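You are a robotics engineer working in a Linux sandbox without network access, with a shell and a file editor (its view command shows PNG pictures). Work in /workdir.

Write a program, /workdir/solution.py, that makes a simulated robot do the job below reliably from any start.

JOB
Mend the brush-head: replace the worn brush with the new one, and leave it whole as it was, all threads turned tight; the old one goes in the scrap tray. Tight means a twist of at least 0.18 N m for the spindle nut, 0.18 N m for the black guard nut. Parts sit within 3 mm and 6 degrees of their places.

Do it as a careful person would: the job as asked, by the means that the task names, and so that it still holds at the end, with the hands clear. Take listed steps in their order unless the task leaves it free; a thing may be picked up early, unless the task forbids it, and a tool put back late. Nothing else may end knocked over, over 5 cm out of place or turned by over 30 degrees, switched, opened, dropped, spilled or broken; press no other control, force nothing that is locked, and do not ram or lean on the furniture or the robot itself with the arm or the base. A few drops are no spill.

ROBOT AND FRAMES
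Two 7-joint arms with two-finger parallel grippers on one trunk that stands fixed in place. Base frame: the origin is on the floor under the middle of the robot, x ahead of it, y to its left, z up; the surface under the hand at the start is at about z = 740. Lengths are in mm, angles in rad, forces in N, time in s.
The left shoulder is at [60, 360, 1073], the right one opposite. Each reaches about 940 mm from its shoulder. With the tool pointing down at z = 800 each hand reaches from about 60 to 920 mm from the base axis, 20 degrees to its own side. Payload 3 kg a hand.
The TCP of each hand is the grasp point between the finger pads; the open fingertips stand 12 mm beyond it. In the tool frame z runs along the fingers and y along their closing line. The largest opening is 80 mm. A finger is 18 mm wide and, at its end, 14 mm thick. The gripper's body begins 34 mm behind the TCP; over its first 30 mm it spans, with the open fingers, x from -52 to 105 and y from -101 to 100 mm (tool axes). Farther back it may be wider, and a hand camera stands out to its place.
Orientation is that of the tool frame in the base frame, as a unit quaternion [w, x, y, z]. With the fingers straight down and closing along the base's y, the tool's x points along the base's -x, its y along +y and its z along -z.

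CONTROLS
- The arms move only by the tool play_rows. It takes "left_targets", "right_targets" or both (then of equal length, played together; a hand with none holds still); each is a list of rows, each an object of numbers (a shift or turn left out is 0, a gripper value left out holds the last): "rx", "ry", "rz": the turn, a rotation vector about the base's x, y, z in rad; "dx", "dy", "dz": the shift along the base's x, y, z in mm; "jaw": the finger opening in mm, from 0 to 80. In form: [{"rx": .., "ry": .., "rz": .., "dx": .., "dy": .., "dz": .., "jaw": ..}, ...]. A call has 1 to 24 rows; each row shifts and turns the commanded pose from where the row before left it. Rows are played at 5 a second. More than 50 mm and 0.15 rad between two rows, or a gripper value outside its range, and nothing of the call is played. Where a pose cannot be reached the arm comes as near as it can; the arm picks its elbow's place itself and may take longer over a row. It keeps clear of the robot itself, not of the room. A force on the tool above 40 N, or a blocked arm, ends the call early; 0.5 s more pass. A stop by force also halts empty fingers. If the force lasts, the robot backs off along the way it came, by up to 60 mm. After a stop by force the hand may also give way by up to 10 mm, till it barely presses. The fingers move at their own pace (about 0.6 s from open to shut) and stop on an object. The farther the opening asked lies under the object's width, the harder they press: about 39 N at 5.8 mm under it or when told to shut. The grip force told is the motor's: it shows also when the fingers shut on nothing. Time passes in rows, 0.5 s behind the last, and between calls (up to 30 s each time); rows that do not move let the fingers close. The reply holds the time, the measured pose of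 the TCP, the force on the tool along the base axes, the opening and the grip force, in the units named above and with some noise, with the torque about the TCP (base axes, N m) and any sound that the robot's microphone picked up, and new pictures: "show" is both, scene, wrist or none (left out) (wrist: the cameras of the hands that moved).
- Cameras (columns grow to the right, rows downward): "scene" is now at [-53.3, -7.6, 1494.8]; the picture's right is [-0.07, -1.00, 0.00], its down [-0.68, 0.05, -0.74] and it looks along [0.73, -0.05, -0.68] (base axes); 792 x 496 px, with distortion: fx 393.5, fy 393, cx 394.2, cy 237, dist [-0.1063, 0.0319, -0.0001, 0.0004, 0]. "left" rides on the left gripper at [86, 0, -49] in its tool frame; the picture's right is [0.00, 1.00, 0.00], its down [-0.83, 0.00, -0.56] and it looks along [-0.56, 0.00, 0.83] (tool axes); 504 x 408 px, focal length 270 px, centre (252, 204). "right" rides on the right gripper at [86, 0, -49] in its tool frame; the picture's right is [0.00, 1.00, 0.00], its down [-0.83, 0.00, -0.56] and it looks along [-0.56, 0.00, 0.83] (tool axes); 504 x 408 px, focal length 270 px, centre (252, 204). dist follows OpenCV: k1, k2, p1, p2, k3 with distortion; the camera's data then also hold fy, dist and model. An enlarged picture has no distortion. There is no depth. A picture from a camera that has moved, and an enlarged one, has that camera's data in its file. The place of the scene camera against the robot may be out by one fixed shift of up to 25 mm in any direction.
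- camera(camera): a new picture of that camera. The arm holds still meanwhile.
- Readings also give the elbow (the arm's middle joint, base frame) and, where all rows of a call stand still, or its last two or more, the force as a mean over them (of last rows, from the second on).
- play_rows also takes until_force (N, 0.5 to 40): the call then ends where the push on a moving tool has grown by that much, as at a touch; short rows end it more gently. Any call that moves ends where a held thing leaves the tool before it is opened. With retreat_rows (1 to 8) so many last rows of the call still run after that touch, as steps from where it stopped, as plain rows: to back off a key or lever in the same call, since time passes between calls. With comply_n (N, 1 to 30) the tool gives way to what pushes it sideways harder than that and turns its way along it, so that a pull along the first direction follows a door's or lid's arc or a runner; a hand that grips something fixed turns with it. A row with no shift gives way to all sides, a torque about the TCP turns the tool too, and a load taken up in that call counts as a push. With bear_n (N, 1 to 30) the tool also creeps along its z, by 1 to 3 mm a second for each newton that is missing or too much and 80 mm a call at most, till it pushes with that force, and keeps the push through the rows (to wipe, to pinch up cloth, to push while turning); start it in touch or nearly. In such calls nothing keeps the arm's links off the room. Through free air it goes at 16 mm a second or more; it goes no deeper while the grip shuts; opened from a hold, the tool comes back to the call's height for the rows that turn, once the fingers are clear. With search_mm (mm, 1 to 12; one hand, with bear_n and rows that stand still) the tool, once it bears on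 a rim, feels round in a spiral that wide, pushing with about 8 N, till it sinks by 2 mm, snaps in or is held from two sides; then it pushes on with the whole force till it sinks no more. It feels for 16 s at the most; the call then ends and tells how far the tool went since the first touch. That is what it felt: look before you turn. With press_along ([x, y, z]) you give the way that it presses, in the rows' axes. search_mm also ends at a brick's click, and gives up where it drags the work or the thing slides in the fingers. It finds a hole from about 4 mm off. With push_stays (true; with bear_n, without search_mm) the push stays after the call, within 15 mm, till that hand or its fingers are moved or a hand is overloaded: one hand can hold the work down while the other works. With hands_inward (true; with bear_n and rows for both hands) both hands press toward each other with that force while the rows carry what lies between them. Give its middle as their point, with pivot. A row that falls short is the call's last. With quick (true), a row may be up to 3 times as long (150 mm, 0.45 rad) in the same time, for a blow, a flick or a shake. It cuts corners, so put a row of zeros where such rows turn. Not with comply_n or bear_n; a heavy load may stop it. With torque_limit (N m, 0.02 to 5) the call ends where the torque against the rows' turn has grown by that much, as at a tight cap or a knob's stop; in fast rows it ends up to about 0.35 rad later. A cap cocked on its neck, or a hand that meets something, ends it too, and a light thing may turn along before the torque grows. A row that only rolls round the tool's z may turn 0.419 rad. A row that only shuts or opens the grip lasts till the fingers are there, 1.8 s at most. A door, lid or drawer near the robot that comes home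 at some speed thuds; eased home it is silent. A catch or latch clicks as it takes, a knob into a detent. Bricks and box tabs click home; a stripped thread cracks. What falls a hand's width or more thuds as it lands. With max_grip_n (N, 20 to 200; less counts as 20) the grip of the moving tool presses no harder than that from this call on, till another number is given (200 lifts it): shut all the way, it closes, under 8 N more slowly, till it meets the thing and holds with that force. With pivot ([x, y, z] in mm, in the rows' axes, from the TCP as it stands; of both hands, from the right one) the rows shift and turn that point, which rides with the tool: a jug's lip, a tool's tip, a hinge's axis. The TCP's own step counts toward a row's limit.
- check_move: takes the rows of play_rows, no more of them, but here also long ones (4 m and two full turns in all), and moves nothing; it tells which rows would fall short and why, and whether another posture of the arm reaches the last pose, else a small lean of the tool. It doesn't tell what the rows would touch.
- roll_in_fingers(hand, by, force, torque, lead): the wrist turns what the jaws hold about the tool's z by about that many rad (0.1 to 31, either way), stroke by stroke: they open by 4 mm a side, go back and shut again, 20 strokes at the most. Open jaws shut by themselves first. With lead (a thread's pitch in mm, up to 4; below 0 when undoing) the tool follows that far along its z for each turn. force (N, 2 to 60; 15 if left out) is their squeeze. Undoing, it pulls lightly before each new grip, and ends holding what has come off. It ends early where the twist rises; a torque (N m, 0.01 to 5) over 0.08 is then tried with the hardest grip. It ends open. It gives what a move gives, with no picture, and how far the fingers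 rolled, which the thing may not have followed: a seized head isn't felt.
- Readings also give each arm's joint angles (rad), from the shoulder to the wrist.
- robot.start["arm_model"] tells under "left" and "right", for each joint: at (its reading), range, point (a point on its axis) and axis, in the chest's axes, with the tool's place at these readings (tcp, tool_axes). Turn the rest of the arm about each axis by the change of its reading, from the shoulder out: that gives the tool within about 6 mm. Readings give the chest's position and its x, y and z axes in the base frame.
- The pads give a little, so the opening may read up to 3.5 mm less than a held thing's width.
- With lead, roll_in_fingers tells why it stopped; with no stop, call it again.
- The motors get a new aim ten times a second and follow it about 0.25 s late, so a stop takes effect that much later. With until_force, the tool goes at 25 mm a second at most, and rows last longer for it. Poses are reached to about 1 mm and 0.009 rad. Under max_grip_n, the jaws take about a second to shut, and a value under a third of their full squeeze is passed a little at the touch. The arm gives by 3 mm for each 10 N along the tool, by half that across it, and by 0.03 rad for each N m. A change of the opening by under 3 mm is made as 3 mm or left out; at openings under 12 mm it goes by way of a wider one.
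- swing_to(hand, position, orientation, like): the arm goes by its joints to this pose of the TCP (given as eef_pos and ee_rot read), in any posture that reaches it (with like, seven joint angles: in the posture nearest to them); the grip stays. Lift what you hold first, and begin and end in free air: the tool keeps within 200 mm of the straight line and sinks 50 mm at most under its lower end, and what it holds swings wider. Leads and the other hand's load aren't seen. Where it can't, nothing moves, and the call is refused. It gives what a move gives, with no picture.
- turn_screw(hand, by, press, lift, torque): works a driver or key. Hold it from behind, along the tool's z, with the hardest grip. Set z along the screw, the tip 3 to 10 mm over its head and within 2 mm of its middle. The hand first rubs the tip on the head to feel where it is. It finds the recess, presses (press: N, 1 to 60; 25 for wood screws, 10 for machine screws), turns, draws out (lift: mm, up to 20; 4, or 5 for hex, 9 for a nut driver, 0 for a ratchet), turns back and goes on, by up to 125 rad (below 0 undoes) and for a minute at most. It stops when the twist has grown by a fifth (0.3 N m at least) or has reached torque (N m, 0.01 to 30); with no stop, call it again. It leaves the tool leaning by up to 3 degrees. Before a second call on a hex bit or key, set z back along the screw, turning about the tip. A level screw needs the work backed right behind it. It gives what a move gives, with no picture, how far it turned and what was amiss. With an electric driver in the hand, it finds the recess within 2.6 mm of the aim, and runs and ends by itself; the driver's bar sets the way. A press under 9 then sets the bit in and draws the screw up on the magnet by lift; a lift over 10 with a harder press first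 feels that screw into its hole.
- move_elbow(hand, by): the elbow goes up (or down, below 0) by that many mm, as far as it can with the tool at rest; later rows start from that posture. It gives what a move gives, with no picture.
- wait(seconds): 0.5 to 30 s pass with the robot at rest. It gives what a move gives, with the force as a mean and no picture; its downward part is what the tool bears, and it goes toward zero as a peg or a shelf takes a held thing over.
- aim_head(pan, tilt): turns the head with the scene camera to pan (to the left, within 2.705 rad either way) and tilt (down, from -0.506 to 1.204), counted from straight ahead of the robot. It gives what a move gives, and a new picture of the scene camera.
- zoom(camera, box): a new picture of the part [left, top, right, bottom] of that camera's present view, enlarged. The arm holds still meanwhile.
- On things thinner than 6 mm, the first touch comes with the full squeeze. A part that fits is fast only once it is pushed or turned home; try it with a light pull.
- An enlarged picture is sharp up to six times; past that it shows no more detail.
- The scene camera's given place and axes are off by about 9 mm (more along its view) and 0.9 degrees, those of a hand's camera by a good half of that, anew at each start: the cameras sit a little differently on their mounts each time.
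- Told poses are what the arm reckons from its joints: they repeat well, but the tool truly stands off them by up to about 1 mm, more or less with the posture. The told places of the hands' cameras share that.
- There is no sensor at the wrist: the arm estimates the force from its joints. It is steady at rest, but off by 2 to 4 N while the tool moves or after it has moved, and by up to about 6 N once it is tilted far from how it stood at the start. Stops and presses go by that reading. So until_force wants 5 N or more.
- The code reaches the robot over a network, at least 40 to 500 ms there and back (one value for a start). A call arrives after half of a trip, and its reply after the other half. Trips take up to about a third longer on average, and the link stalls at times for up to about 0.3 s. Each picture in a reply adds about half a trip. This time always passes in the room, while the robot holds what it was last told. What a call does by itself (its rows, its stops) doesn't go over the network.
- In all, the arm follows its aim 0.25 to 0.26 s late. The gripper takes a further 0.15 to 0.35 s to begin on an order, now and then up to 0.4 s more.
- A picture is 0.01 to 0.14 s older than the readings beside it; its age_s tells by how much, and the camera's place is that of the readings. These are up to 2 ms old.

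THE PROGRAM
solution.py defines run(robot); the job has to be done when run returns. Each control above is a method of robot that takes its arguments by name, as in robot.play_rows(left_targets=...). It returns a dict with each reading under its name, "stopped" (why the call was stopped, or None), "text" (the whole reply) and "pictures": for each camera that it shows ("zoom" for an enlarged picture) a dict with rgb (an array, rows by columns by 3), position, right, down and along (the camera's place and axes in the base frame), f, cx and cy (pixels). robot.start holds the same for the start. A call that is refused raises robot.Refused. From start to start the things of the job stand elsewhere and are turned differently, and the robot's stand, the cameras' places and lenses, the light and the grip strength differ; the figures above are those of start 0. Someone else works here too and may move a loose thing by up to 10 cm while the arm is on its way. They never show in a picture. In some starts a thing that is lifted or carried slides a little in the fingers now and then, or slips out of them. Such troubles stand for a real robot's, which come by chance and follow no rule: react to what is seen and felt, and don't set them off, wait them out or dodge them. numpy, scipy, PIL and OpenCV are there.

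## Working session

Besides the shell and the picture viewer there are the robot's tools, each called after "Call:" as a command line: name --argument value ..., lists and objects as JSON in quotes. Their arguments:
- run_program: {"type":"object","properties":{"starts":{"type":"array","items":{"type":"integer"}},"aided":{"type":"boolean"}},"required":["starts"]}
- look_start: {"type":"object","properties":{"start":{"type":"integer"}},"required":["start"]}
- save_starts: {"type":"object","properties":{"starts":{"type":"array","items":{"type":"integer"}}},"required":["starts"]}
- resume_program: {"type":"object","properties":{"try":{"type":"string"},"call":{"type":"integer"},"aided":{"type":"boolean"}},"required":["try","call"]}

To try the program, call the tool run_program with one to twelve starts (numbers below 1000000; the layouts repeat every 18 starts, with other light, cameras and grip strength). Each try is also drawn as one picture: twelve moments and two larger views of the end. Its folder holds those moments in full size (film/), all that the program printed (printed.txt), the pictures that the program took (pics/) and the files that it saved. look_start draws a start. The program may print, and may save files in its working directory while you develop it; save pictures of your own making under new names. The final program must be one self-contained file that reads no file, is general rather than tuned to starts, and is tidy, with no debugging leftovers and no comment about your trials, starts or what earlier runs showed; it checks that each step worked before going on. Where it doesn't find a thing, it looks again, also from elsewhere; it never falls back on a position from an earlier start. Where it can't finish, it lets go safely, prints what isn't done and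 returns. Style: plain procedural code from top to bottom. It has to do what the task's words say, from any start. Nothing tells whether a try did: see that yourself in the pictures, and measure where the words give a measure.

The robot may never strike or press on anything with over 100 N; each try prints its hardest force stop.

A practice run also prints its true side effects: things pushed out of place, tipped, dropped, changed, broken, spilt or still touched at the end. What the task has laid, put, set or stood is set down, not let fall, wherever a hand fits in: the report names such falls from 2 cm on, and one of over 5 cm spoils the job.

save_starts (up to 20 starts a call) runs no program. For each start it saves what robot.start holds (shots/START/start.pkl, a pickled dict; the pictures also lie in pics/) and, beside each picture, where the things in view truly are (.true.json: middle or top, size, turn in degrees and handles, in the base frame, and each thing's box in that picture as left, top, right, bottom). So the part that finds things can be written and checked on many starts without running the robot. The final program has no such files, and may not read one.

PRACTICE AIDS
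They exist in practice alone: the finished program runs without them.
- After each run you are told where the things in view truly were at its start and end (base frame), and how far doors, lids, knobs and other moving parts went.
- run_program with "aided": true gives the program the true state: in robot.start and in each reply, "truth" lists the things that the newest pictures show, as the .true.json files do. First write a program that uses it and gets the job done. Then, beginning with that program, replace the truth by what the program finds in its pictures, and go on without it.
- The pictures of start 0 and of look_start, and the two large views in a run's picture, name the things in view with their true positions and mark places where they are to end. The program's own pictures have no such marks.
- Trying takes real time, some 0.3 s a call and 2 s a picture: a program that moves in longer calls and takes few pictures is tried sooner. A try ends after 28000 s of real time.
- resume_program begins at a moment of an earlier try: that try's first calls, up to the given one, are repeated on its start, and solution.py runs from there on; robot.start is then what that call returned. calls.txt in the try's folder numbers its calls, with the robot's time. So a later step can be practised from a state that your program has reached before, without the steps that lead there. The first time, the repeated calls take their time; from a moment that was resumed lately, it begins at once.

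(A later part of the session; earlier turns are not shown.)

```bash
cd /workdir; sed -n 1,520p dev/main.py
```

```text
"""Replaces the worn brush of the brush-head and puts the head together again.

Places are given in the head's own frame: u runs along the two posts to the robot's right, v points
away from the robot and h is the height over the table, all in mm. A part's place is the middle of its top.
"""
from copy import copy
from itertools import product
from types import SimpleNamespace

import cv2
import numpy as np
from scipy.optimize import least_squares
from scipy.spatial.transform import Rotation

UP = np.array([0.0, 0.0, 1.0])
SIDE = {"right": 1, "left": -1}
OTHER = {"right": "left", "left": "right"}
ROW_KEYS = ("dx", "dy", "dz", "rx", "ry", "rz")
TABLE_Z = 740.0
MAT_H, BASE_H, TRAY_FLOOR_H, TRAY_RIM_H = 12.0, 42.8, 16.0, 37.0
MAT_FRONT_V = -145.0
TRAVEL_H = 210.0                # with the TCP this high, an upright part in the fingers clears the head
POST_U, POST_H, SPINDLE_H = 78.0, 159.0, 136.0
SCREWS = [(u, v, BASE_H) for u in (-90.0, 90.0) for v in (-40.0, 40.0)]
SCREW_RINGS = [(3.8, 0)]
SLANT = np.radians(45)          # lean that keeps the palm off the spindle when gripping a low part
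OUTREACH = np.radians(-12)      # lean that gains some reach
BACKWARD = np.radians(-22)      # farthest lean the other way at which the camera clears the bench
FULL_STRETCH = 708.0            # farthest comfortable distance from shoulder to wrist
TIGHT_NM = 0.35
ATTEMPTS = 8

# Ranges of log(red / green) and log(blue / green).
COLOURS = {
    "grey": (-0.12, 0.18, -0.2, 0.12), "brass": (0.0, 0.45, -1.5, -0.45), "green": (-2.0, -0.3, -2.0, -0.2),
    "blue": (-2.0, -0.12, 0.14, 2.0), "brown": (0.3, 0.65, -0.7, -0.28), "beige": (0.02, 0.18, -0.3, -0.09),
    "red": (0.15, 1.0, -0.32, 0.02), "yellow": (0.05, 0.4, -2.0, -0.6),
}

# seat: place on the head; spare: where it waits meanwhile; drums: its body as (radius, from depth, to depth);
# width, sink, gap, lean: what the fingers shut to, how deep they reach, their opening and the tool's lean;
# shifts: how far off its middle it may be gripped when it lies awkwardly; rings: its plainest circular edges
# as (radius, depth); paint: (colour, radius, depth); thread: its pitch and how far over its seat it is free.
NUT = dict(tall=14, radius=14, drums=[(14, 0, 10), (7.5, 10, 14)], width=28, sink=12.0, gap=34, lean=0.0,
           shifts=[0], rings=[(3.4, 0), (13.5, 0), (14, 10)], paint=("grey", 8.5, 0), thread=(1.0, 6.0))
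BRUSH = dict(tall=28, radius=44, drums=[(15, 0, 12), (43, 12, 28)], width=30, sink=10.3, gap=44, lean=SLANT,
             shifts=[31, -31], rings=[(6.6, 0), (14.5, 0), (21, 12), (43, 12)], thread=None)
PARTS = {name: SimpleNamespace(**values) for name, values in {
    "left nut": dict(NUT, seat=(-POST_U, 0, 164), spare=(-130, -205)),
    "right nut": dict(NUT, seat=(POST_U, 0, 164), spare=(135, -215)),
    "guard": dict(seat=(0, 0, 150), spare=(0, -280), tall=6, radius=24, drums=[], width=48, sink=5.0, gap=62,
                  lean=0.0, shifts=[0, 40, -40, 80, -80], rings=[(4.0, 0)], paint=("red", 10, 0), thread=None),
    "spindle nut": dict(NUT, seat=(0, 0, 139), spare=(-50, -205), radius=16, drums=[(16, 0, 10), (8, 10, 14)],
                        width=32, sink=12.5, gap=40, rings=[(4.4, 0), (15.5, 0), (16, 10)], paint=("brass", 10, 0),
                        thread=(1.25, 7.0)),
    "flange": dict(seat=(0, 0, 125), spare=(45, -210), tall=11, radius=26, drums=[(14, 0, 8), (26, 8, 11)],
                   width=28, sink=7.0, gap=40, lean=0.0, shifts=[0, 19], rings=[(6.6, 0), (13.5, 0), (25.8, 8)],
                   paint=("grey", 20, 8), thread=None),
    "green brush": dict(BRUSH, seat=(0, 0, 114), spare=(0, -104), paint=("green", 33, 12)),
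    "spacer": dict(seat=(0, 0, 86), spare=(100, -118), tall=12, radius=14, drums=[(14, 0, 12)], width=28, sink=10.3,
                   gap=44, lean=SLANT, shifts=[0], rings=[(6.6, 0), (13.7, 0)], paint=("blue", 10, 0), thread=None),
    "worn brush": dict(BRUSH, seat=(0, 0, 74), spare=(200, -95), rings=BRUSH["rings"][:3], paint=("beige", 29, 12)),
    "new brush": dict(BRUSH, seat=(0, 0, 74), spare=(-200, -95), paint=("brown", 33, 12)),
}.items()}

# aim: commanded pose of each hand; mount, tint: corrections of its camera; head: (x, y, table z, turn) as that
# hand sees it; seated: parts on the head and how far over their seats; loose: last seen poses of the others;
# held: the part in the fingers and its pose in the tool's frame; failed: grasps that did not work.
S = SimpleNamespace()
np.set_printoptions(suppress=True, precision=2, linewidth=200)  #D
def dbg(*a): S.log.append(f"# [{S.reply['time_s']:.0f}|{S.calls[0]}] " + " ".join(map(str, a)))  #D
def true(name): return " ".join(f"T{np.array(t['centre'])}y{t['yaw']:.0f}t{t['tilt']}" for t in S.truth if {'left nut': 'black', 'right nut': 'black', 'guard': 'brush guard'}.get(name, name) in t['name'] and 'centre' in t)  #D


class Setback(Exception):
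    """A step went wrong; another attempt may put it right."""


# ---------------------------------------------------------------- geometry

def wrap(angle, period=2 * np.pi):
    return (angle + period / 2) % period - period / 2


def turn_z(angle):
    return Rotation.from_euler("z", angle).as_matrix()


def tool_axes(yaw, lean, bank=0.0):
    """Fingers down, leaned about their closing line, that line tipped by the bank, all turned about the vertical."""
    return Rotation.from_euler("ZXY", [yaw, bank, lean]).as_matrix() @ np.diag([-1.0, 1.0, -1.0])


def yaw_of(axes):
    return np.arctan2(-axes[0, 1], axes[1, 1])


def upright(top, yaw=0.0):
    """The pose of a part that lies the right way up. The guard's length runs along the yaw."""
    return SimpleNamespace(top=top, axes=turn_z(yaw))


def to_base(head, place):
    return head[:3] + np.asarray(place, float) @ turn_z(head[3] - np.pi / 2).T


def to_head(head, point):
    return (np.asarray(point, float) - head[:3]) @ turn_z(head[3] - np.pi / 2)


def seat(hand, name):
    return to_base(S.head[hand], PARTS[name].seat)


def shoulder(hand):
    return np.array([60.0, -360.0 * SIDE[hand], 1073.0])


def bearing(hand, point):
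    x, y, _ = point - shoulder(hand)
    return np.arctan2(y, x)


def span(hand, point):
    return np.linalg.norm((point - shoulder(hand))[:2])


def nearer_hand(point):
    return min(SIDE, key=lambda hand: span(hand, point))


def within(hand, point, limit):
    """The point, drawn level toward the shoulder until it is no farther off than the limit."""
    return point - (point - shoulder(hand)) * [1, 1, 0] * max(0.0, 1 - limit / span(hand, point))


def in_reach(hand, point, yaw, lean):
    along = tool_axes(yaw, lean)[:, 2]
    arm = point - 207 * along - shoulder(hand)
    return np.hypot(arm @ along, np.linalg.norm(np.cross(arm, along)) - 88) <= FULL_STRETCH


def floor_under(hand, point):
    """The point on the mat or the table that lies under this one."""
    u, v, _ = to_head(S.head[hand], point)
    return to_base(S.head[hand], (u, v, MAT_H if abs(u) < 360 and 0 < v - MAT_FRONT_V < 300 else 0.0))


def lies_flat(name):
    """Tells whether a loose part lies the right way up on the mat or the table."""
    pose = S.loose[name]
    floor = floor_under(nearer_hand(pose.top), pose.top)
    return pose.axes[2, 2] > 0.999 and abs(pose.top[2] - PARTS[name].tall - floor[2]) < 3


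def other_parts(hand, name):
    """The poses of all parts but this one."""
    poses = {other: upright(seat(hand, other), S.head[hand][3] + np.pi / 2) for other in S.seated}
    return {other: pose for other, pose in {**poses, **S.loose}.items() if other != name}


# ---------------------------------------------------------------- moving

def reading(hand, key):
    return np.array(S.reply[f"{hand}_{key}"], float)


def tcp(hand):
    return reading(hand, "eef_pos")


def measured_axes(hand):
    return Rotation.from_quat(np.roll(reading(hand, "ee_rot"), -1)).as_matrix()


def adopt_pose(hand):
    """Takes the measured pose as the commanded one, with the yaw inside the wrist's range."""
    axes = measured_axes(hand)
    middle = bearing(hand, tcp(hand)) + SIDE[hand] * np.pi / 4
    S.aim[hand] = SimpleNamespace(point=tcp(hand), axes=axes, yaw=middle + wrap(yaw_of(axes) - middle),
                                  lean=np.arctan2(axes[2, 0], -axes[2, 2]),
                                  bank=np.arcsin(axes[2, 1]) if abs(axes[2, 1]) > 0.04 else 0.0)


def rows_to(hand, point=None, yaw=None, lean=None, bank=0.0, step=45.0, roll=0.135):
    """Rows from the commanded pose to a new one, which becomes the commanded pose."""
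    aim = S.aim[hand]
    point = aim.point if point is None else np.array(point, float)
    start = np.array([aim.yaw, aim.lean, aim.bank])
    end = np.r_[aim.yaw if yaw is None else yaw, start[1:] if lean is None else (lean, bank)]
    only_rolls = np.abs([start[1:], end[1:]]).max() < 0.02 and np.linalg.norm(point - aim.point) < 2.5
    turn = np.linalg.norm(end - start) / (roll if only_rolls else min(roll, 0.11 if start[2] or end[2] else 0.135))
    count = int(np.ceil(max(1, turn, np.linalg.norm(point - aim.point) / step)))
    rows = []
    for share in np.arange(1, count + 1) / count:
        axes = tool_axes(*(start + (end - start) * share))
        values = np.r_[(point - aim.point) / count, Rotation.from_matrix(axes @ aim.axes.T).as_rotvec()]
        rows.append(dict(zip(ROW_KEYS, values.round(6).tolist())))
        aim.axes = axes
    aim.point, (aim.yaw, aim.lean, aim.bank) = point, end
    return rows


def rows_across(hand, point, yaw):
    """Rows for an upright tool that turn what they can on the way and roll the rest at the end."""
    aim = S.aim[hand]
    most = 0.135 * np.ceil(np.linalg.norm(point - aim.point) / 45)
    rows = rows_to(hand, point, aim.yaw + np.clip(yaw - aim.yaw, -most, most), 0.0)
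    return rows + (rows_to(hand, yaw=yaw, roll=0.4) if abs(yaw - aim.yaw) > 1e-6 else [])


def play(hand, rows, **options):
    """Plays the rows and tells whether the hand got to their end."""
    for start in range(0, len(rows), 24):
        try:
            S.reply = S.robot.play_rows(**{hand + "_targets": rows[start:start + 24]}, **options)
        except S.robot.Refused as refusal:
            print(rows[start:start + 24])  #D
            adopt_pose(hand)
            raise Setback(f"a move was refused ({refusal})")
        if S.reply["stopped"]:
            break
    aim = S.aim[hand]
    twist = Rotation.from_matrix(measured_axes(hand) @ aim.axes.T).magnitude()
    arrived = not S.reply["stopped"] and twist < 0.07 and np.linalg.norm(tcp(hand) - aim.point) < 8
    S.log.append(f"[{S.reply['time_s']:.1f}|{S.calls[0]}] {hand[0]} n={len(rows)} {options or ''} at {to_head(S.head[hand], tcp(hand)) if hand in S.head else tcp(hand)} e={tcp(hand) - aim.point} yaw={np.degrees(aim.yaw):.0f} lean={np.degrees(aim.lean):.0f} eR={np.round(1000 * Rotation.from_matrix(measured_axes(hand) @ aim.axes.T).as_rotvec())} F={reading(hand, 'ft_force')} Tz={reading(hand, 'wrist_torque')[2]} w={reading(hand, 'width')} g={reading(hand, 'finger_force')} q={reading(hand, 'joint angles')} {(S.reply['stopped'] or '')[:110]} {[l for l in S.reply['text'].splitlines() if not l.startswith(('left', 'right', 'chest', 'head pan', 'time_s', 'stop', 'truth'))] or ''}")  #D
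    if not arrived:
        adopt_pose(hand)
    if S.held and S.held.hand == hand and ("left the tool" in (S.reply["stopped"] or "")
                                           or reading(hand, "width") < S.held.width - 9):
        name = S.held.name
        S.loose[name] = upright(tcp(hand))
        let_go(hand, 80)
        raise Setback(f"the {name} slipped out of the fingers")
    return arrived


def move(hand, rows):
    """Plays rows through free air and makes up what they miss their end by."""
    goal = S.aim[hand]
    arrived = play(hand, rows)
    if not S.reply["stopped"] and (not arrived or np.linalg.norm(tcp(hand) - goal.point) > 1.8):
        dbg("RESYNC", tcp(hand) - goal.point)  #D
        adopt_pose(hand)
        arrived = play(hand, rows_to(hand, goal.point, goal.yaw, goal.lean))
    if not arrived:
        raise Setback(f"the {hand} hand was held up: {S.reply['stopped'] or 'out of reach'}")


def feel_to(hand, point, force=6, step=2.5):
    """Moves slowly and stops at a touch. Tells whether it touched."""
    return not play(hand, rows_to(hand, point, step=step), until_force=force)


def grip(hand, name, width=None):
    """Shuts the fingers and makes sure that they have met the part."""
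    width = width or PARTS[name].width
    play(hand, [{"jaw": 0}], max_grip_n=40)
    shut = reading(hand, "width")
    if not 0.8 * width < shut < 1.09 * width:
        let_go(hand, max(shut + 8, PARTS[name].gap))
        raise Setback(f"the fingers shut to {shut} mm, which is not the {name}")


def hold(hand, name, pose):
    """Notes that the part, which has this pose now, rides with the tool from here on."""
    aim = S.aim[hand]
    S.seated.pop(name, None)
    S.loose.pop(name, None)
    S.held = SimpleNamespace(name=name, hand=hand, width=reading(hand, "width"),
                             top=(pose.top - aim.point) @ aim.axes, axes=aim.axes.T @ pose.axes)


def let_go(hand, gap):
    S.held = None
    play(hand, [{"jaw": min(80.0, float(gap))}])


def travel_level(hand):
    """The height at which the hand crosses the bench; a part held off its middle needs more."""
    table = S.head[hand][2] if hand in S.head else TABLE_Z
    return table + TRAVEL_H + (2 * max(0.0, np.linalg.norm(S.held.top) - 6) if S.held else 0.0)


def rows_up(hand):
    """Rows straight up to the travelling height."""
    rise = travel_level(hand) - S.aim[hand].point[2]
    return rows_to(hand, S.aim[hand].point + UP * rise, step=25 if S.held else 40) + [{"dz": 0}] if rise > 2 else []


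def rows_over(hand, point, yaw, lean, bank):
    """Rows up and across to the pose above a point; a change of lean is made well inside the arm's reach."""
    rows = rows_up(hand)
    aim = S.aim[hand]
    over = np.r_[point[:2], max(point[2], travel_level(hand))]
    if abs(lean - aim.lean) > 0.02 or aim.bank:
        if abs(aim.lean) > 0.02 or aim.bank:
            rows += rows_to(hand, within(hand, aim.point, 740), lean=0.0)
        rows += rows_across(hand, within(hand, over, 740), yaw)
    if max(abs(lean), abs(aim.lean), abs(bank)) < 0.02:
        return rows + rows_across(hand, over, yaw)
    return rows + rows_to(hand, over, yaw, lean, bank)


def raise_elbow(hand):
    """Long turns of the wrist swing the elbow aside, where the shoulder may run into its stops."""
    joints = reading(hand, "joint angles")
    if abs(np.sin(joints[1]) * np.sin(joints[2])) > 0.25 and abs(S.aim[hand].lean) < 0.3:
        middle = bearing(hand, tcp(hand)) + SIDE[hand] * np.pi / 4
        yaw = np.clip(S.aim[hand].yaw, middle - 1, middle + 1)
        move(hand, rows_up(hand) + rows_to(hand, yaw=yaw, roll=0.4))
        S.reply = S.robot.move_elbow(hand=hand, by=150)
        dbg("elbow", joints, reading(hand, "joint angles"), S.reply["stopped"])  #D


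def rest(hand):
    """Takes a hand out of the way of the work and of the other arm, into an easy posture."""
    home = np.array([450.0, -470.0 * SIDE[hand], 1100.0])
    if np.linalg.norm(tcp(hand) - home) < 20:
        return
    rows = rows_up(hand)
    if abs(S.aim[hand].lean) > 0.02 or S.aim[hand].bank:
        rows += rows_to(hand, within(hand, S.aim[hand].point, 700) + UP * 50, lean=0.0)
    rows += rows_to(hand, yaw=np.clip(S.aim[hand].yaw, -1.5, 1.5), roll=0.4)
    arrived = play(hand, rows + rows_across(hand, home, 0.0))
    if not arrived:
        move(hand, rows_to(hand, np.r_[tcp(hand)[:2], home[2] - 50]))
    if not arrived or np.abs(reading(hand, "joint angles")[[0, 2, 4]]).max() > 1.2:
        S.reply = S.robot.swing_to(hand=hand, position=home.tolist(), orientation=[0, 0, 1, 0],
                                   like=[float(angle) for angle in S.robot.start[f"{hand}_joint angles"]])
        dbg("SWING", arrived, reading(hand, "joint angles"), S.reply["stopped"])  #D
        adopt_pose(hand)


def travel(hand, point, yaw, lean=0.0, gap=None, bank=0.0):
    """Goes up, over and down to a pose."""
    rest(OTHER[hand])
    if np.linalg.norm((point - tcp(hand))[:2]) > 100:
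        raise_elbow(hand)
    rows = rows_over(hand, point, yaw, lean, bank)
    if gap is not None:
        rows[-1]["jaw"] = min(80.0, float(gap))
    move(hand, rows)
    if S.aim[hand].point[2] - point[2] > 2:
        move(hand, rows_to(hand, point, step=35))


def can_travel(hand, point, yaw, lean, bank=0.0):
    """Asks the robot whether the arm can go that way."""
    rest(OTHER[hand])
    aim = copy(S.aim[hand])
    rows = rows_over(hand, point, yaw, lean, bank) + rows_to(hand, point)
    S.aim[hand] = aim
    merged = []
    for steps in np.array_split([[row.get(key, 0) for key in ROW_KEYS] for row in rows], min(len(rows), 12)):
        turn = Rotation.identity()
        for step in steps:
            turn = Rotation.from_rotvec(step[3:]) * turn
        merged.append(dict(zip(ROW_KEYS, np.r_[steps[:, :3].sum(0), turn.as_rotvec()].tolist())))
    return "every row is in reach" in S.robot.check_move(**{hand + "_targets": merged})["text"]


# ---------------------------------------------------------------- seeing

def corrected(picture, mount):
    """The picture's camera, shifted and turned by the correction of its mount."""
    left, _, right = np.linalg.svd(np.column_stack([picture[key] for key in ("right", "down", "along")]))
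    axes = left @ right
    return SimpleNamespace(rgb=picture["rgb"], f=picture["f"], middle=np.array([picture["cx"], picture["cy"]]),
                           centre=picture["position"] + axes @ mount[:3],
                           axes=axes @ Rotation.from_rotvec(mount[3:]).as_matrix())


def photograph(hand, box=None):
    """A picture from a hand's camera, or an enlarged part of one, without its colour cast."""
    if box is None:
        picture = S.robot.camera(camera=hand)["pictures"][hand]
    else:
        picture = S.robot.zoom(camera=hand, box=box)["pictures"]["zoom"]
    return dict(picture, rgb=(picture["rgb"] / S.tint[hand]).astype(np.float32))


def look(hand, box=None):
    return corrected(photograph(hand, box), S.mount[hand])


def project(view, points):
    local = (points - view.centre) @ view.axes
    return view.middle + view.f * local[..., :2] / np.maximum(local[..., 2:], 1.0)


def on_level(view, point, z):
    """Where the line of sight to a point crosses a height."""
    return view.centre + (point - view.centre) * (z - view.centre[2]) / (point[2] - view.centre[2])


def flatten(view, centre, cells, cell):
    """The picture laid on a level square round the centre; what the camera does not see is black."""
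    steps = np.arange(-cells, cells + 1) * cell
    x, y = np.meshgrid(steps, steps)
    pixels = project(view, centre + np.dstack([x, y, 0 * x])).astype(np.float32)
    return cv2.remap(view.rgb, pixels[..., 0], pixels[..., 1], cv2.INTER_CUBIC).clip(0)


def coloured(image, colour):
    red, green, blue = np.moveaxis(np.log(image + 5.0), -1, 0)
    low_r, high_r, low_b, high_b = COLOURS[colour]
    return ((low_r < red - green) & (red - green < high_r) & (low_b < blue - green) & (blue - green < high_b)
            & (image.max(-1) > 0))


def painted(image, colour):
    """Where the image may show a part of this colour; metal glares white at times."""
    return coloured(image, colour) | (image.min(-1) > 200) & (colour in ("brass", "grey"))


def edges_in(image):
    """The strength of the edge at each pixel, and that times the cosine and sine of its doubled direction."""
    smooth = cv2.GaussianBlur(np.log(image + 15), (0, 0), 1.0)
    gx, gy = cv2.Sobel(smooth, -1, 1, 0) / 8, cv2.Sobel(smooth, -1, 0, 1) / 8
    strength = np.sqrt((gx * gx + gy * gy).mean(2))
    return strength, np.dstack([(gx * gx - gy * gy).mean(2), (2 * gx * gy).mean(2)]) / (strength[..., None] + 1e-9)


def annulus(radius, width):
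    """A ring-shaped filter and the direction of each of its cells."""
    size = int(np.ceil(radius + 3 * width))
    x, y = np.meshgrid(*[np.arange(-size, size + 1)] * 2)
    weights = np.exp(-0.5 * ((np.hypot(x, y) - radius) / width) ** 2)
    return weights / weights.sum(), np.arctan2(y, x), size


def match_map(view, near, reach, cell, rings, paint=None):
    """For each cell round a point, how well the picture shows these circular edges and this colour there."""
    cells = int(round(reach / cell))
    score = 0.0
    for radius, depth in rings:
        weights, angle, rim = annulus(radius / cell, 0.8)
        strength, doubled = edges_in(flatten(view, near - UP * depth, cells + rim, cell))
        ring = (cv2.filter2D(doubled[..., 0] / (strength + 0.04), -1, weights * np.cos(2 * angle))
                + cv2.filter2D(doubled[..., 1] / (strength + 0.04), -1, weights * np.sin(2 * angle)))
        score = score + ring[rim:-rim, rim:-rim] / len(rings)
    if paint:
        colour, radius, depth = paint
        weights, _, rim = annulus(radius / cell, 1.5 / cell)
        mask = painted(flatten(view, near - UP * depth, cells + rim, cell), colour).astype(np.float32)
        score = score * np.minimum(1, 0.2 + 1.3 * cv2.filter2D(mask, -1, weights)[rim:-rim, rim:-rim])
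    return score


def peaks(score, near, cell, count):
    """The best local maxima of a match map, as (score, point)."""
    inner = (score == cv2.dilate(score, np.ones((7, 7), np.uint8)))[1:-1, 1:-1]
    found = []
    for row, column in sorted(np.argwhere(inner) + 1, key=lambda at: -score[at[0], at[1]])[:count]:
        lines = score[row, column - 1:column + 2], score[row - 1:row + 2, column]
        fine = [0.5 * (a - c) / min(a - 2 * b + c, -1e-9) for a, b, c in lines]
        found.append((score[row, column], near + np.r_[(np.array([column, row]) + fine - len(score) // 2) * cell, 0]))
    return found or [(0.0, near)]


def best_match(view, near, reach, cell, rings, paint=None):
    return peaks(match_map(view, near, reach, cell, rings, paint), near, cell, 1)[0]


def sharpen(view, point, rings):
    """The middle of the bore, to a fraction of a millimetre."""
    return best_match(view, point, 2.5, 0.25, rings[:1])[1]


def best_pair(view, near, reach, part):
    """Two matches about as far apart as the posts: their score, their middle and the direction between them."""
    found = peaks(match_map(view, near, reach + POST_U, 0.7, part.rings, part.paint), near, 0.7, 12)
    pairs = [(min(a, b), p, q) for i, (a, p) in enumerate(found) for b, q in found[:i]
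             if abs(np.linalg.norm(p - q) - 2 * POST_U) < 20]
    if not pairs:
        return 0.0, near, 0.0
    score, p, q = max(pairs, key=lambda pair: pair[0])
    p, q = sharpen(view, p, part.rings), sharpen(view, q, part.rings)
    middle = view.centre + ((p + q) / 2 - view.centre) * 2 * POST_U / np.linalg.norm(p - q)
    return score, middle, np.arctan2(*(q - p)[1::-1])


# ---------------------------------------------------------------- finding the head

def blob_in_scene(picture, colour, height):
    """Rough place of the largest patch of a colour that a scene picture shows within the arms' reach."""
    _, _, stats, centres = cv2.connectedComponentsWithStats(
        cv2.morphologyEx(coloured(picture["rgb"].astype(np.float32), colour).astype(np.uint8),
                         cv2.MORPH_CLOSE, np.ones((5, 5), np.uint8)))
    view = corrected(picture, np.zeros(6))
    lens = np.array([[picture["f"], 0, picture["cx"]], [0, picture["fy"], picture["cy"]], [0, 0, 1]])
    for label in np.argsort(-stats[1:, cv2.CC_STAT_AREA]) + 1:
        ray = view.axes @ np.r_[cv2.undistortPoints(centres[label][None, None], lens, picture["dist"]).ravel(), 1]
        point = view.centre + ray * (TABLE_Z + height - view.centre[2]) / ray[2]
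        if stats[label, cv2.CC_STAT_AREA] >= 40 and point[0] > 250 and span(nearer_hand(point), point) < 920:
            return point
    return None


def learn_tint(hand):
    """Takes the grey mat in front of the head as the measure of this camera's colour cast."""
    strip = flatten(look(hand), to_base(S.head[hand], (0, -70, MAT_H)), 50, 5.0)[np.r_[0:22, 79:101], 44:57]
    strip = strip[strip.min(-1) > 0]
    if len(strip) > 50:
        S.tint[hand] = S.tint[hand] * np.median(strip / strip[:, 1:2], axis=0)
    dbg("tint", hand, S.tint[hand], len(strip))  #D


def find_head():
    """Finds the green brush in the scene picture, then the pair of black nuts with a hand's camera."""
    nut = PARTS["left nut"]
    for pan, tilt in ((None, None), (0.0, 0.75), (0.4, 0.8), (-0.4, 0.8)):
        reply = S.robot.camera(camera="scene") if pan is None else S.robot.aim_head(pan=pan, tilt=tilt)
        rough = blob_in_scene(reply["pictures"]["scene"], "green", 100)
        dbg("rough", rough, true("green"))  #D
        if rough is None:
            continue
        hand = nearer_hand(rough)
        S.head[hand] = np.r_[rough[:2], TABLE_Z, 0.0]
```

```bash
cd /workdir; sed -n 520,1000p dev/main.py
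```

```text
        S.head[hand] = np.r_[rough[:2], TABLE_Z, 0.0]
        for u, v in ((0, -10), (40, -60), (-40, 30)):
            travel(hand, within(hand, to_base(S.head[hand], (u, v, 295)), 760), 0.0, gap=80)
            learn_tint(hand)
            score, middle, direction = best_pair(look(hand), to_base(S.head[hand], (0, 0, nut.seat[2])), 90, nut)
            dbg("pair", score, middle, np.degrees(wrap(direction + np.pi / 2, np.pi)))  #D
            if score > 0.3:
                head = np.r_[middle - UP * nut.seat[2], wrap(direction + np.pi / 2, np.pi)]
                S.head = {name: head.copy() for name in SIDE}
                return hand
    raise Setback("the brush-head was not found")


def sight_marks(view, head, reach):
    """The base's screws and the seated black nuts that a picture shows, as (place, pixel)."""
    marks = [(place, SCREW_RINGS, 0.5) for place in SCREWS]
    marks += [(PARTS[name].seat, PARTS[name].rings, 0.3) for name in ("left nut", "right nut") if name in S.seated]
    sightings = []
    for place, rings, least in marks:
        score, point = best_match(view, to_base(head, place), reach, 0.5, rings)
        pixel = project(view, sharpen(view, point, rings))
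        if score > least and np.all(np.abs(pixel - view.middle) < view.middle - 8):
            sightings.append((place, pixel))
    return sightings


def fit_sightings(hand, pictures, sightings, head_slack, mount_slack):
    """Fits the head's pose and the camera's mount to the sightings. Returns each sighting's miss in pixels."""
    start = np.r_[S.head[hand], S.mount[hand]]
    slack = np.r_[head_slack, mount_slack]

    def misses(change):
        values = start + change * slack
        views = [corrected(picture, values[4:]) for picture in pictures]
        return np.array([project(view, to_base(values[:4], place)) - pixel
                         for view, seen in zip(views, sightings) for place, pixel in seen]).reshape(-1, 2)

    change = np.zeros(10)
    for loss, scale in (("soft_l1", 1.0), ("cauchy", 0.7)):
        change = least_squares(lambda x: np.r_[misses(x).ravel(), 0.3 * x], change, loss=loss, f_scale=scale).x
    values = start + change * slack
    S.head[hand], S.mount[hand] = values[:4], values[4:]
    return np.linalg.norm(misses(change), axis=1)


def calibrate(hand):
    """Looks at the head from several sides, to learn where it stands and how this hand's camera sits."""
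    side = SIDE[hand]
    poses = [(20, -50, 270, 0, 0), (40, 0, 215, 0, 0), (78, 0, 212, 90, 0), (40, 0, 215, 180, 0),
             (60, -10, 215, 170, 45), (0, -10, 245, 175, 45)]
    spares = [(0, -30, 230, 30, 0), (60, -30, 225, 135, 0), (20, -70, 215, 160, 45)]
    head_slack, mount_slack = [10, 10, 5, 0.05], [6, 6, 8, 0.01, 0.01, 0.01]
    pictures, sightings = [], []
    for u, v, h, yaw, lean in poses + spares:
        head = S.head[hand]
        point = within(hand, to_base(head, (side * u, v, h)), 830 if lean else 785)
        travel(hand, point, head[3] + side * np.radians(yaw), np.radians(lean), gap=80)
        if not pictures:
            learn_tint(hand)
        pictures.append(photograph(hand))
        sightings.append(sight_marks(corrected(pictures[-1], S.mount[hand]), head, 20))
        misses = fit_sightings(hand, pictures, sightings, head_slack, mount_slack)
        if len(pictures) >= len(poses):
            sightings = [sight_marks(corrected(picture, S.mount[hand]), S.head[hand], 3) for picture in pictures]
            misses = fit_sightings(hand, pictures, sightings, head_slack, mount_slack)
            dbg("CAL", hand, [len(s) for s in sightings], S.head[hand], np.degrees(S.head[hand][3]).round(2), S.mount[hand] * [1, 1, 1, 1000, 1000, 1000], np.sqrt(np.mean(misses ** 2)).round(2), misses.max().round(1), true("green"))  #D
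            if np.sum(misses < 1.2) >= 15:
                return
    raise Setback(f"the {hand} camera does not see the head clearly")


def refresh_head(hand, picture):
    """Follows small shifts of the head. Tells whether the picture showed enough of it."""
    before = S.head[hand].copy()
    for reach, least in ((3, 2), (15, 3)):
        seen = sight_marks(corrected(picture, S.mount[hand]), before, reach)
        misses = fit_sightings(hand, [picture], [seen], [reach, reach, 0, reach / 600], np.zeros(6))
        dbg("refresh", hand, (S.head[hand] - before) * [1, 1, 1, 78], misses.round(1))  #D
        if np.sum(misses < 1.5) >= least:
            return True
        S.head[hand] = before.copy()
    return False


def check_head(hand, point, yaw, lean, gap=None):
    """Goes to a pose over the head and takes its bearings anew, from farther back if need be."""
    travel(hand, point, yaw, lean, gap)
    picture = photograph(hand)
    if not refresh_head(hand, picture):
        for u, v in ((0, -40), (SIDE[hand] * 50, -110)):
            travel(hand, to_base(S.head[hand], (u, v, 250)), yaw, lean)
            if refresh_head(hand, photograph(hand)):
                break
        else:
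            raise Setback("the head's screws are not to be seen")
    return picture


# ---------------------------------------------------------------- finding loose things

def spot(hand, name, reach):
    """Looks for a part that lies flat near its known place and notes where it is. Tells whether it was seen."""
    part, near, view = PARTS[name], S.loose[name].top, look(hand)
    if name == "guard":
        score, point, yaw = best_pair(view, near, reach, part)
        point = on_level(view, point, near[2])
    else:
        score, point = best_match(view, near, reach, 0.5, part.rings, part.paint)
        point, yaw = sharpen(view, point, part.rings), 0.0
    dbg("spot", name, round(float(score), 2), point - near, to_head(S.head[hand], point), np.degrees(yaw).round(1), true(name), point)  #D
    seen = score > (0.2 if np.linalg.norm(point - near) < 4 else 0.35)
    if seen:
        S.loose[name] = upright(point, yaw)
    return seen


def survey_poses(first):
    """Poses from which the hands' cameras see a point and then the whole bench, the nearer parts first."""
    def pose(hand, place, turn):
        point = within(hand, to_base(S.head[hand], (*place, 270)), 770)
        yaw = S.head[hand][3] + SIDE[hand] * np.radians(turn)
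        return hand, point, yaw, point + turn_z(yaw) @ [80.0, 0, 0]

    stops = [(30, -200, 0), (240, -90, 0), (260, -240, 0), (130, 30, 180), (100, -150, 180), (330, 0, 180),
             (480, -180, 0), (60, 90, 90), (300, -220, 180)]
    poses = [pose(hand, (SIDE[hand] * u, v), turn) for hand in SIDE for u, v, turn in stops]
    hand = nearer_hand(first)
    above = pose(hand, to_head(S.head[hand], first)[:2] - [0, 10], 0)
    return [above] + sorted(poses, key=lambda found: np.linalg.norm((found[3] - first)[:2]))


def spot_tray(view, hand, near):
    """The middle of the yellow tray's rim, if the picture shows all of it."""
    near = np.r_[near[:2], S.head[hand][2] + TRAY_RIM_H]
    mask = coloured(flatten(view, near, 125, 2.0), "yellow").astype(np.uint8)
    mask = cv2.morphologyEx(cv2.morphologyEx(mask, cv2.MORPH_OPEN, np.ones((2, 2))), cv2.MORPH_CLOSE, np.ones((5, 5)))
    for outline in cv2.findContours(mask, cv2.RETR_EXTERNAL, cv2.CHAIN_APPROX_SIMPLE)[0]:
        middle, size, _ = cv2.minAreaRect(outline)
        if 2 * min(size) > 115 and 2 * max(size) < 160:
            dbg("tray", to_head(S.head[hand], near + np.r_[(np.array(middle) - 125) * 2, 0]), size)  #D
            return near + np.r_[(np.array(middle) - 125) * 2, 0]
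    return None


def find_tray():
    for hand, point, yaw, middle in survey_poses(to_base(S.head["right"], (240, -60, 0))):
        travel(hand, point, yaw, gap=80)
        S.tray = spot_tray(look(hand), hand, middle)
        if S.tray is not None:
            return
    raise Setback("the scrap tray was not found")


# ---------------------------------------------------------------- finding a part however it lies

def edges_of(name):
    """Samples of a part's edges about its middle: points, tangents and the normals of the faces that meet there."""
    part = PARTS[name]
    radial = np.array([turn_z(angle)[:, 0] for angle in np.arange(16) * np.pi / 8])
    samples = []

    def add(points, outward, depth, facing, convex=True):
        face = UP * facing
        points = points + UP * (part.tall / 2 - depth)
        samples.append(np.broadcast_arrays(points, np.cross(UP, outward), face, outward if convex else face))

    for depth, facing in ((0, 1), (part.tall, -1)):
        for u in (-POST_U, POST_U) if name == "guard" else (0,):
            add(radial * part.rings[0][0] + [u, 0, 0], radial, depth, facing, False)
        for radius, *ends in part.drums:
            add(radial * (radius - 0.3), radial, ends[facing < 0], facing)
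            if radius > 40:
                add(radial * 21, radial, ends[facing < 0], facing, False)
        for sign in (-1, 1) if name == "guard" else ():
            along, across = sign * np.eye(3)[:2]
            add(np.linspace(-90, 90, 16)[:, None] * along + 24 * across, across, depth, facing)
            add(np.linspace(-20, 20, 8)[:, None] * across + 95 * along, along, depth, facing)
            add(np.linspace(-45, 45, 16)[:, None] * along + (22 + 2 * facing) * across, across, -8, 1, facing > 0)
    return np.concatenate(samples, axis=1).astype(np.float32)


def edge_field(view, near, blur):
    """The picture's edges, blurred by so many mm at a point: its scale, and strength times doubled direction."""
    scale = min(1.0, 1.2 * np.linalg.norm(near - view.centre) / (view.f * blur))
    image = cv2.resize(view.rgb, None, fx=scale, fy=scale, interpolation=cv2.INTER_AREA)
    strength, doubled = edges_in(image)
    return scale, doubled / (cv2.dilate(strength, np.ones((3, 3))) + 0.025)[..., None]


def agreement(name, edges, views, fields, middles, turns):
    """For each of many poses, how much of the part's visible edges the pictures show, and how much there is."""
    points, tangents, faces, flanks = edges
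    shown = total = 0.0
    for view, (scale, field) in zip(views, fields):
        rays = np.einsum("nij,ni->nj", turns, view.centre - middles).astype(np.float32)[:, None] - points
        visible = np.maximum((rays * faces).sum(2), (rays * flanks).sum(2)) > 0
        for radius, *ends in PARTS[name].drums:
            a, b = [np.maximum(0, (PARTS[name].tall / 2 - depth - points[:, 2]) / rays[..., 2]) for depth in ends]
            nearest = -(rays * points)[..., :2].sum(2) / (rays[..., :2] ** 2).sum(2)
            nearest = np.clip(nearest, np.minimum(a, b), np.maximum(a, b))[..., None]
            visible &= (a == b) | (np.linalg.norm((points + nearest * rays)[..., :2], axis=2) > radius - 0.5)
        to_camera = (turns.transpose(0, 2, 1) @ view.axes).astype(np.float32)
        local, along = -rays @ to_camera, tangents @ to_camera
        flat = local[..., :2] / local[..., 2:]
        x, y = np.moveaxis(along[..., :2] - flat * along[..., 2:], -1, 0)
        pixels = ((view.middle + view.f * flat + 0.5) * scale - 0.5).astype(np.float32)
        cosine, sine = np.moveaxis(cv2.remap(field, pixels[..., 0], pixels[..., 1], cv2.INTER_LINEAR), -1, 0)
        length = np.hypot(x, y) + 1e-6
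        shown = shown + (visible * np.maximum((y * y - x * x) * cosine - 2 * x * y * sine, 0) / length).sum(1)
        total = total + (visible * length).sum(1)
    return shown, total


def fit_pose(name, views, near, finest):
    """The pose near a point that best explains the pictures, by a random search from coarse to fine."""
    part, edges, random = PARTS[name], edges_of(name), np.random.default_rng(0)
    ray = (near - views[0].centre) / np.linalg.norm(near - views[0].centre)
    blurs = np.geomspace(max(2.5, edges[0, :, 0].max() / 9), finest, 7)
    fields = [[edge_field(view, near, blur) for view in views] for blur in blurs]
    fits, count = [], 2000
    for tilt in (0, np.pi / 2, np.pi):
        turns = Rotation.from_euler("ZX", np.c_[random.uniform(-np.pi, np.pi, count), np.full(count, tilt)])
        turns = (Rotation.from_rotvec(random.normal(0, 0.15, (count, 3))) * turns).as_matrix()
        middles = near + random.normal(0, part.radius / 3.5, (count, 3)) + ray * random.normal(0, 14, (count, 1))
        middles += turns[:, :, 0] * random.normal(0, 45, (count, 1)) * (name == "guard")
        for level in np.repeat(range(len(blurs)), 2):
            shown, total = agreement(name, edges, views, fields[level], middles, turns)
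            merits = shown - 0.25 * total
            kept = np.repeat(np.argsort(-merits)[:25], 12)
            best = merits[kept[0]], shown[kept[0]] / total[kept[0]], middles[kept[0]], turns[kept[0]]
            steps = blurs[level] * random.normal(0, 1, (2, 300, 3)) * np.tile(np.linspace(0, 1, 12), 25)[:, None]
            middles = middles[kept] + steps[0]
            turns = Rotation.from_rotvec(steps[1] * 1.3 / min(part.radius, 35)).as_matrix() @ turns[kept]
        fits.append(best)
    merit, score, middle, axes = max(fits, key=lambda fit: fit[0])
    S.fits = [(round(float(f[0])), round(float(np.degrees(np.arccos(f[3][2, 2]))))) for f in fits]  #D
    return SimpleNamespace(score=score, middle=middle, axes=axes)


def is_plausible(hand, name, views, fit):
    """Tells whether a fit has the part's colour and lies on the bench, where no other part is."""
    part = PARTS[name]
    colour, radius, depth = part.paint
    ring = np.array([turn_z(angle) @ [radius, 0, part.tall / 2 - depth] for angle in np.arange(24) * np.pi / 12])
    shares = []
    for view in views:
        pixels = project(view, fit.middle + ring @ fit.axes.T).astype(np.float32)
        shares.append(painted(cv2.remap(view.rgb, pixels[None], None, cv2.INTER_LINEAR), colour).mean())
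    for other, pose in other_parts(hand, name).items():
        x, y, z = (fit.middle - pose.top) @ pose.axes
        if np.hypot(x, y) < 12 and -PARTS[other].tall < z < 0:
            return False
    u, v, h = to_head(S.head[hand], fit.middle)
    return max(shares) > 0.4 and h > -12 and (v < 180 or u > 40)


def suspects(hand, name, view, middle):
    """Rough fits of the part to whatever has its size and colour in a picture, the best first."""
    part, head = PARTS[name], S.head[hand]
    cell, rings, paint = part.radius / 6, [(0.97 * part.radius, 0)], (*part.paint[:2], 0)
    known = [project(view, pose.top - UP * PARTS[other].tall / 2) for other, pose in other_parts(hand, name).items()]
    near = np.r_[middle[:2], head[2] + MAT_H + 0.7 * part.tall]
    found = [(score, point) for score, point in peaks(match_map(view, near, 240, cell, rings, paint), near, cell, 12)
             if np.linalg.norm(known - project(view, point), axis=1).min() > 9 and to_head(head, point)[1] < 300][:5]
    for height in (70, 115, 160):
        near = to_base(head, (0, 0, height))
        found += peaks(match_map(view, near, 110, cell, rings, paint), near, cell, 2)
    fits = [fit_pose(name, [view], point, 1.0) for score, point in found if score > 0.2]
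    return sorted((fit for fit in fits if fit.score > 0.36 and is_plausible(hand, name, [view], fit)),
                  key=lambda fit: -fit.score)


def views_round(hand, name, near):
    """Enlarged pictures of a place from several sides."""
    size = 125 if name == "guard" else 1.3 * PARTS[name].radius + 25
    views = []
    for turn in (-50, 20, 90, 160):
        yaw = bearing(hand, near) + SIDE[hand] * np.radians(turn)
        point = np.r_[near[:2], max(travel_level(hand), near[2] + 40 + size)] - turn_z(yaw) @ [30.0, 0, 0]
        travel(hand, within(hand, point, 780), yaw, gap=80)
        axes = measured_axes(hand)
        camera = corrected(S.robot.start["pictures"][hand], np.zeros(6))
        camera.centre, camera.axes = tcp(hand) + axes @ S.rig[hand].centre, axes @ S.rig[hand].axes
        pixel = project(camera, near)
        half = camera.f * size / ((near - camera.centre) @ camera.axes[:, 2])
        if np.all(np.abs(pixel - camera.middle) < camera.middle - half / 3):
            box = np.r_[np.maximum(pixel - half, 0), np.minimum(pixel + half, camera.rgb.shape[1::-1])]
            views.append(look(hand, [int(edge) for edge in box]))
    return views


def note_pose(hand, name, fit):
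    """Enters a fitted part as seated or loose."""
    part, axes = PARTS[name], fit.axes
    if name != "guard":
        axis = axes[:, 2] * (np.sign(axes[2, 2]) if name == "spacer" else 1)
        axes = Rotation.from_euler("ZY", [np.arctan2(axis[1], axis[0]), np.arccos(np.clip(axis[2], -1, 1))]).as_matrix()
    top = fit.middle + axes[:, 2] * part.tall / 2
    *aside, rise = top - seat(hand, name)
    askew = abs(wrap(yaw_of(axes) - S.head[hand][3] - np.pi / 2, np.pi)) * POST_U * (name == "guard")
    S.loose[name] = upright(top, yaw_of(axes)) if axes[2, 2] > 0.997 else SimpleNamespace(top=top, axes=axes)
    if lies_flat(name):
        top[2] = floor_under(hand, top)[2] + part.tall
    elif np.hypot(*aside) + askew < 3.5 and axes[2, 2] > 0.99 and rise < 2 + (part.thread[1] if part.thread else 0):
        del S.loose[name]
        S.seated[name] = max(rise, 0.0) if part.thread else 0.0


def locate(name):
    """Searches for a loose part, beginning where it was last known to be, and finds out how it lies."""
    tried = []
    for hand, point, yaw, middle in survey_poses(S.loose[name].top):
        travel(hand, point, yaw, gap=80)
        rough = [fit for fit in suspects(hand, name, look(hand), middle)
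                 if all(np.linalg.norm((fit.middle - place)[:2]) > 10 for place in tried)]
        dbg("suspects", name, [(round(float(f.score), 2), to_head(S.head[hand], f.middle).round()) for f in rough], true(name))  #D
        if rough:
            tried.append(rough[0].middle)
            hand = nearer_hand(tried[-1])
            views = views_round(hand, name, tried[-1])
            fit = fit_pose(name, views, tried[-1], 0.4) if len(views) > 1 else None
            if fit: record(hand, name, views, tried[-1], fit)  #D
            if fit and fit.score > 0.36 and is_plausible(hand, name, views, fit):
                return note_pose(hand, name, fit)
    raise Setback(f"the {name} was not found")


# ---------------------------------------------------------------- choosing a grasp

def fill(boxes):
    """Points that fill boxes given as (low x, high x, low y, high y, low z, high z)."""
    grids = [np.meshgrid(*[np.linspace(low, high, int((high - low) / 9) + 2) for low, high in np.reshape(box, (3, 2))])
             for box in boxes]
    return np.vstack([np.stack(grid, -1).reshape(-1, 3) for grid in grids])


# The gripper's body, its camera and the wrist, in the tool's frame.
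GRIPPER = fill([(-24, 24, -102, 102, -50, -34), (-32, 32, -104, 104, -130, -50), (-52, -24, -18, 18, -100, -40),
                (24, 105, -18, 18, -100, -36), (-52, 52, -90, 90, -260, -110)])


def obstacles(hand, name):
    """Everything but the named part, as upright blocks (u, v, half length, half width, top, turn)."""
    head = S.head[hand]
    blocks = [(0, 0, 900, 900, 0, 0), (0, MAT_FRONT_V + 150, 360, 150, MAT_H, 0), (0, 0, 108, 58, BASE_H, 0),
              (0, 0, 6, 6, SPINDLE_H, 0), (POST_U, 0, 6, 6, POST_H, 0), (-POST_U, 0, 6, 6, POST_H, 0)]
    blocks += [(u, v, 13, 13, 24, 0) for u in (-104, 104) for v in (-54, 54)]       # the stops at the base's corners
    blocks += [(-190, 270, 220, 100, 265, 0)]                                       # the leaflet
    if S.tray is not None:
        u, v, _ = to_head(head, S.tray)
        blocks += [(u + shift, v, 3, 65, TRAY_RIM_H, 0) for shift in (-63, 63)]
        blocks += [(u, v + shift, 65, 3, TRAY_RIM_H, 0) for shift in (-63, 63)]
    for other, pose in other_parts(hand, name).items():
        u, v, top = to_head(head, pose.top)
        if other == "guard":
            turn = yaw_of(pose.axes) - head[3] + np.pi / 2
            blocks += [(u, v, 95, 24, top, turn), (u, v, 49, 24, top + 8, turn)]
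        for radius, depth, _ in PARTS[other].drums:
            if radius > 20:
                blocks += [(u, v, 0.95 * radius, 0.4 * radius, top - depth, k * np.pi / 4) for k in range(4)]
            elif depth == 0:
                blocks.append((u, v, radius, radius, top, 0))
    return blocks


def clearance(hand, name, point, axes, gap, foot):
    """How far, up to 8 mm, the open gripper stays from other things; its fingers may come down to the part's foot."""
    head = S.head[hand]
    fingers = fill([(-9, 9, gap / 2, gap / 2 + 15, -34, 12), (-9, 9, -gap / 2 - 15, -gap / 2, -34, 12)])
    points = to_head(head, point + np.vstack([fingers, GRIPPER]) @ axes.T)
    least = 8.0
    for u, v, length, width, height, turn in obstacles(hand, name):
        low = points if head[2] + height > foot + 3 else points[len(fingers):]
        low = low[low[:, 2] < height + least]
        if len(low):
            local = (low - [u, v, 0]) @ turn_z(turn)
            gaps = np.c_[np.abs(local[:, :2]) - [length, width], local[:, 2] - height]
            least = min(least, (np.linalg.norm(np.maximum(gaps, 0), axis=1) + np.minimum(gaps.max(1), 0)).min())
    return least


def finger_depth(lean):
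    """How far under the TCP the fingers' lowest corners are."""
    return 12 * np.cos(lean) + 9 * abs(np.sin(lean))


def grip_point(name, top, lean):
    """Where the TCP goes to take an upright part."""
    return top + UP * (finger_depth(lean) - PARTS[name].sink)


def wrist_allows(hand, point, yaw, lean):
    """Keeps the last joint off its ends and a slanted tool well off the line of the forearm."""
    angle = np.degrees(SIDE[hand] * (yaw - bearing(hand, point)))
    most = 162 - 0.12 * max(0, 650 - span(hand, point)) if lean > 0.1 else 180
    return -90 <= angle <= most and span(hand, point) > 250 and in_reach(hand, point, yaw, lean)


def easy_yaw(hand, lean):
    return S.head[hand][3] + SIDE[hand] * (np.pi if lean > 0.1 else np.pi / 2)


def righting(name, top, axis, lean):
    """For a part with this top and axis in the tool's frame: the lean that sets it down best, and the tilt left.

    A part let go with that tilt topples the right way up, or, if it is a nut, at least onto its side.
    """
    wanted = wrap(np.arctan2(axis[0], -axis[2]) - 0.35) + 0.35
    best = np.clip(wanted, BACKWARD, np.radians(90 if top[0] < -12 else 62))
    left = abs(wanted - best)
    return (best, left) if left < np.radians(104 if PARTS[name].radius < 20 else 73) else (lean, np.pi)


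def grasps(hand, name, leans, shifts):
    """The ways in which a hand may close on a loose part as it lies, each with its merit."""
    part, pose = PARTS[name], S.loose[name]
    axis = pose.axes[:, 2]
    foot = (pose.top - axis * part.tall / 2 + edges_of(name)[0] @ pose.axes.T)[:, 2].min()
    on_side = abs(axis[2]) < 0.6
    if on_side:
        normal = pose.axes[:, 0] * np.sign(pose.axes[2, 0])
        crown, sink = pose.top - axis * 5 + normal * part.radius, part.radius + 8
    elif axis[2] > 0:
        normal, crown, sink = axis, pose.top, part.sink
    else:
        normal, crown, sink = -axis, pose.top - axis * part.tall, np.clip(part.tall - 2, 8, 13)
    for lean, shift in product(leans, shifts if name == "guard" or axis[2] < -0.6 else [0]):
        width = part.width
        gap = part.gap + 4
        if name != "guard" and axis[2] < 0.6:
            width = 2 * np.sqrt(part.radius ** 2 - max(0, abs(shift) - 8) ** 2)
            gap = min(80, 2 * part.radius + 12)
        liked = easy_yaw(hand, lean)
        for yaw in (yaw_of(pose.axes) + np.pi * np.arange(-2, 3) if on_side or name == "guard"
                    else liked + np.radians(np.arange(-270, 271, 10))):
            _, y, z = normal @ turn_z(yaw)
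            bank = np.arctan2(-y, z)
            axes = tool_axes(yaw, lean, bank)
            slant = np.arctan2(axes[:, 0] @ normal, -axes[:, 2] @ normal)
            point = crown + normal * (finger_depth(slant) - sink) + np.cross(normal, axes[:, 1]) * shift
            if -0.6 < slant < 1.0 and wrist_allows(hand, point, yaw, lean):
                room = clearance(hand, name, point, axes, gap, foot)
                left = righting(name, (pose.top - point) @ axes, axis @ axes, lean)[1]
                failures = sum(np.linalg.norm(point - old.point) < 15 and abs(yaw - old.yaw) + abs(lean - old.lean) < 0.3
                               for old in S.failed)
                merit = (room - 5 * (left + failures) - 1.5 * abs(yaw - liked) - 2 * abs(slant) - 3 * abs(bank)
                         - abs(shift) / 50 - span(hand, point) / 300)
                yield SimpleNamespace(hand=hand, point=point, yaw=yaw, lean=lean, bank=bank, normal=normal,
                                      width=width, gap=gap, room=room, merit=merit)


def best_of(options, least_room):
    """The pose with the most merit that has room enough and that the arm can get to; None if there is none."""
    options = sorted((option for option in options if option.room > least_room), key=lambda option: -option.merit)
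    for option in options[:25]:
        if can_travel(option.hand, option.point, option.yaw, option.lean, option.bank):
            dbg("best of", len(options), [o is option for o in options].index(True), option.hand, to_head(S.head[option.hand], option.point), np.degrees([option.yaw, option.lean, option.bank]).round(), "room", round(option.room, 1), "merit", round(option.merit, 1))  #D
            return option
    dbg("none of", len(options))  #D
    return None


def work_pose(hand, name):
    """Yaw and lean with which this hand meets the part's seat."""
    yaw, lean, point = S.head[hand][3], PARTS[name].lean, seat(hand, name)
    if lean:
        return yaw + SIDE[hand] * np.pi, lean
    if name == "guard":
        return yaw + SIDE[hand] * np.pi / 2, 0.0
    return yaw, 0.0 if in_reach(hand, point + UP * 45, yaw, 0.0) else OUTREACH


def stroke_ends(hand, name, lean):
    """The yaws between which the wrist turns a nut; the second is the farther anticlockwise."""
    middle = bearing(hand, seat(hand, name))
    if lean:
        return middle - np.pi / 3, middle + np.pi / 3
    middle += SIDE[hand] * np.pi / 4
    return middle - 0.75 * np.pi, middle + 0.75 * np.pi
```

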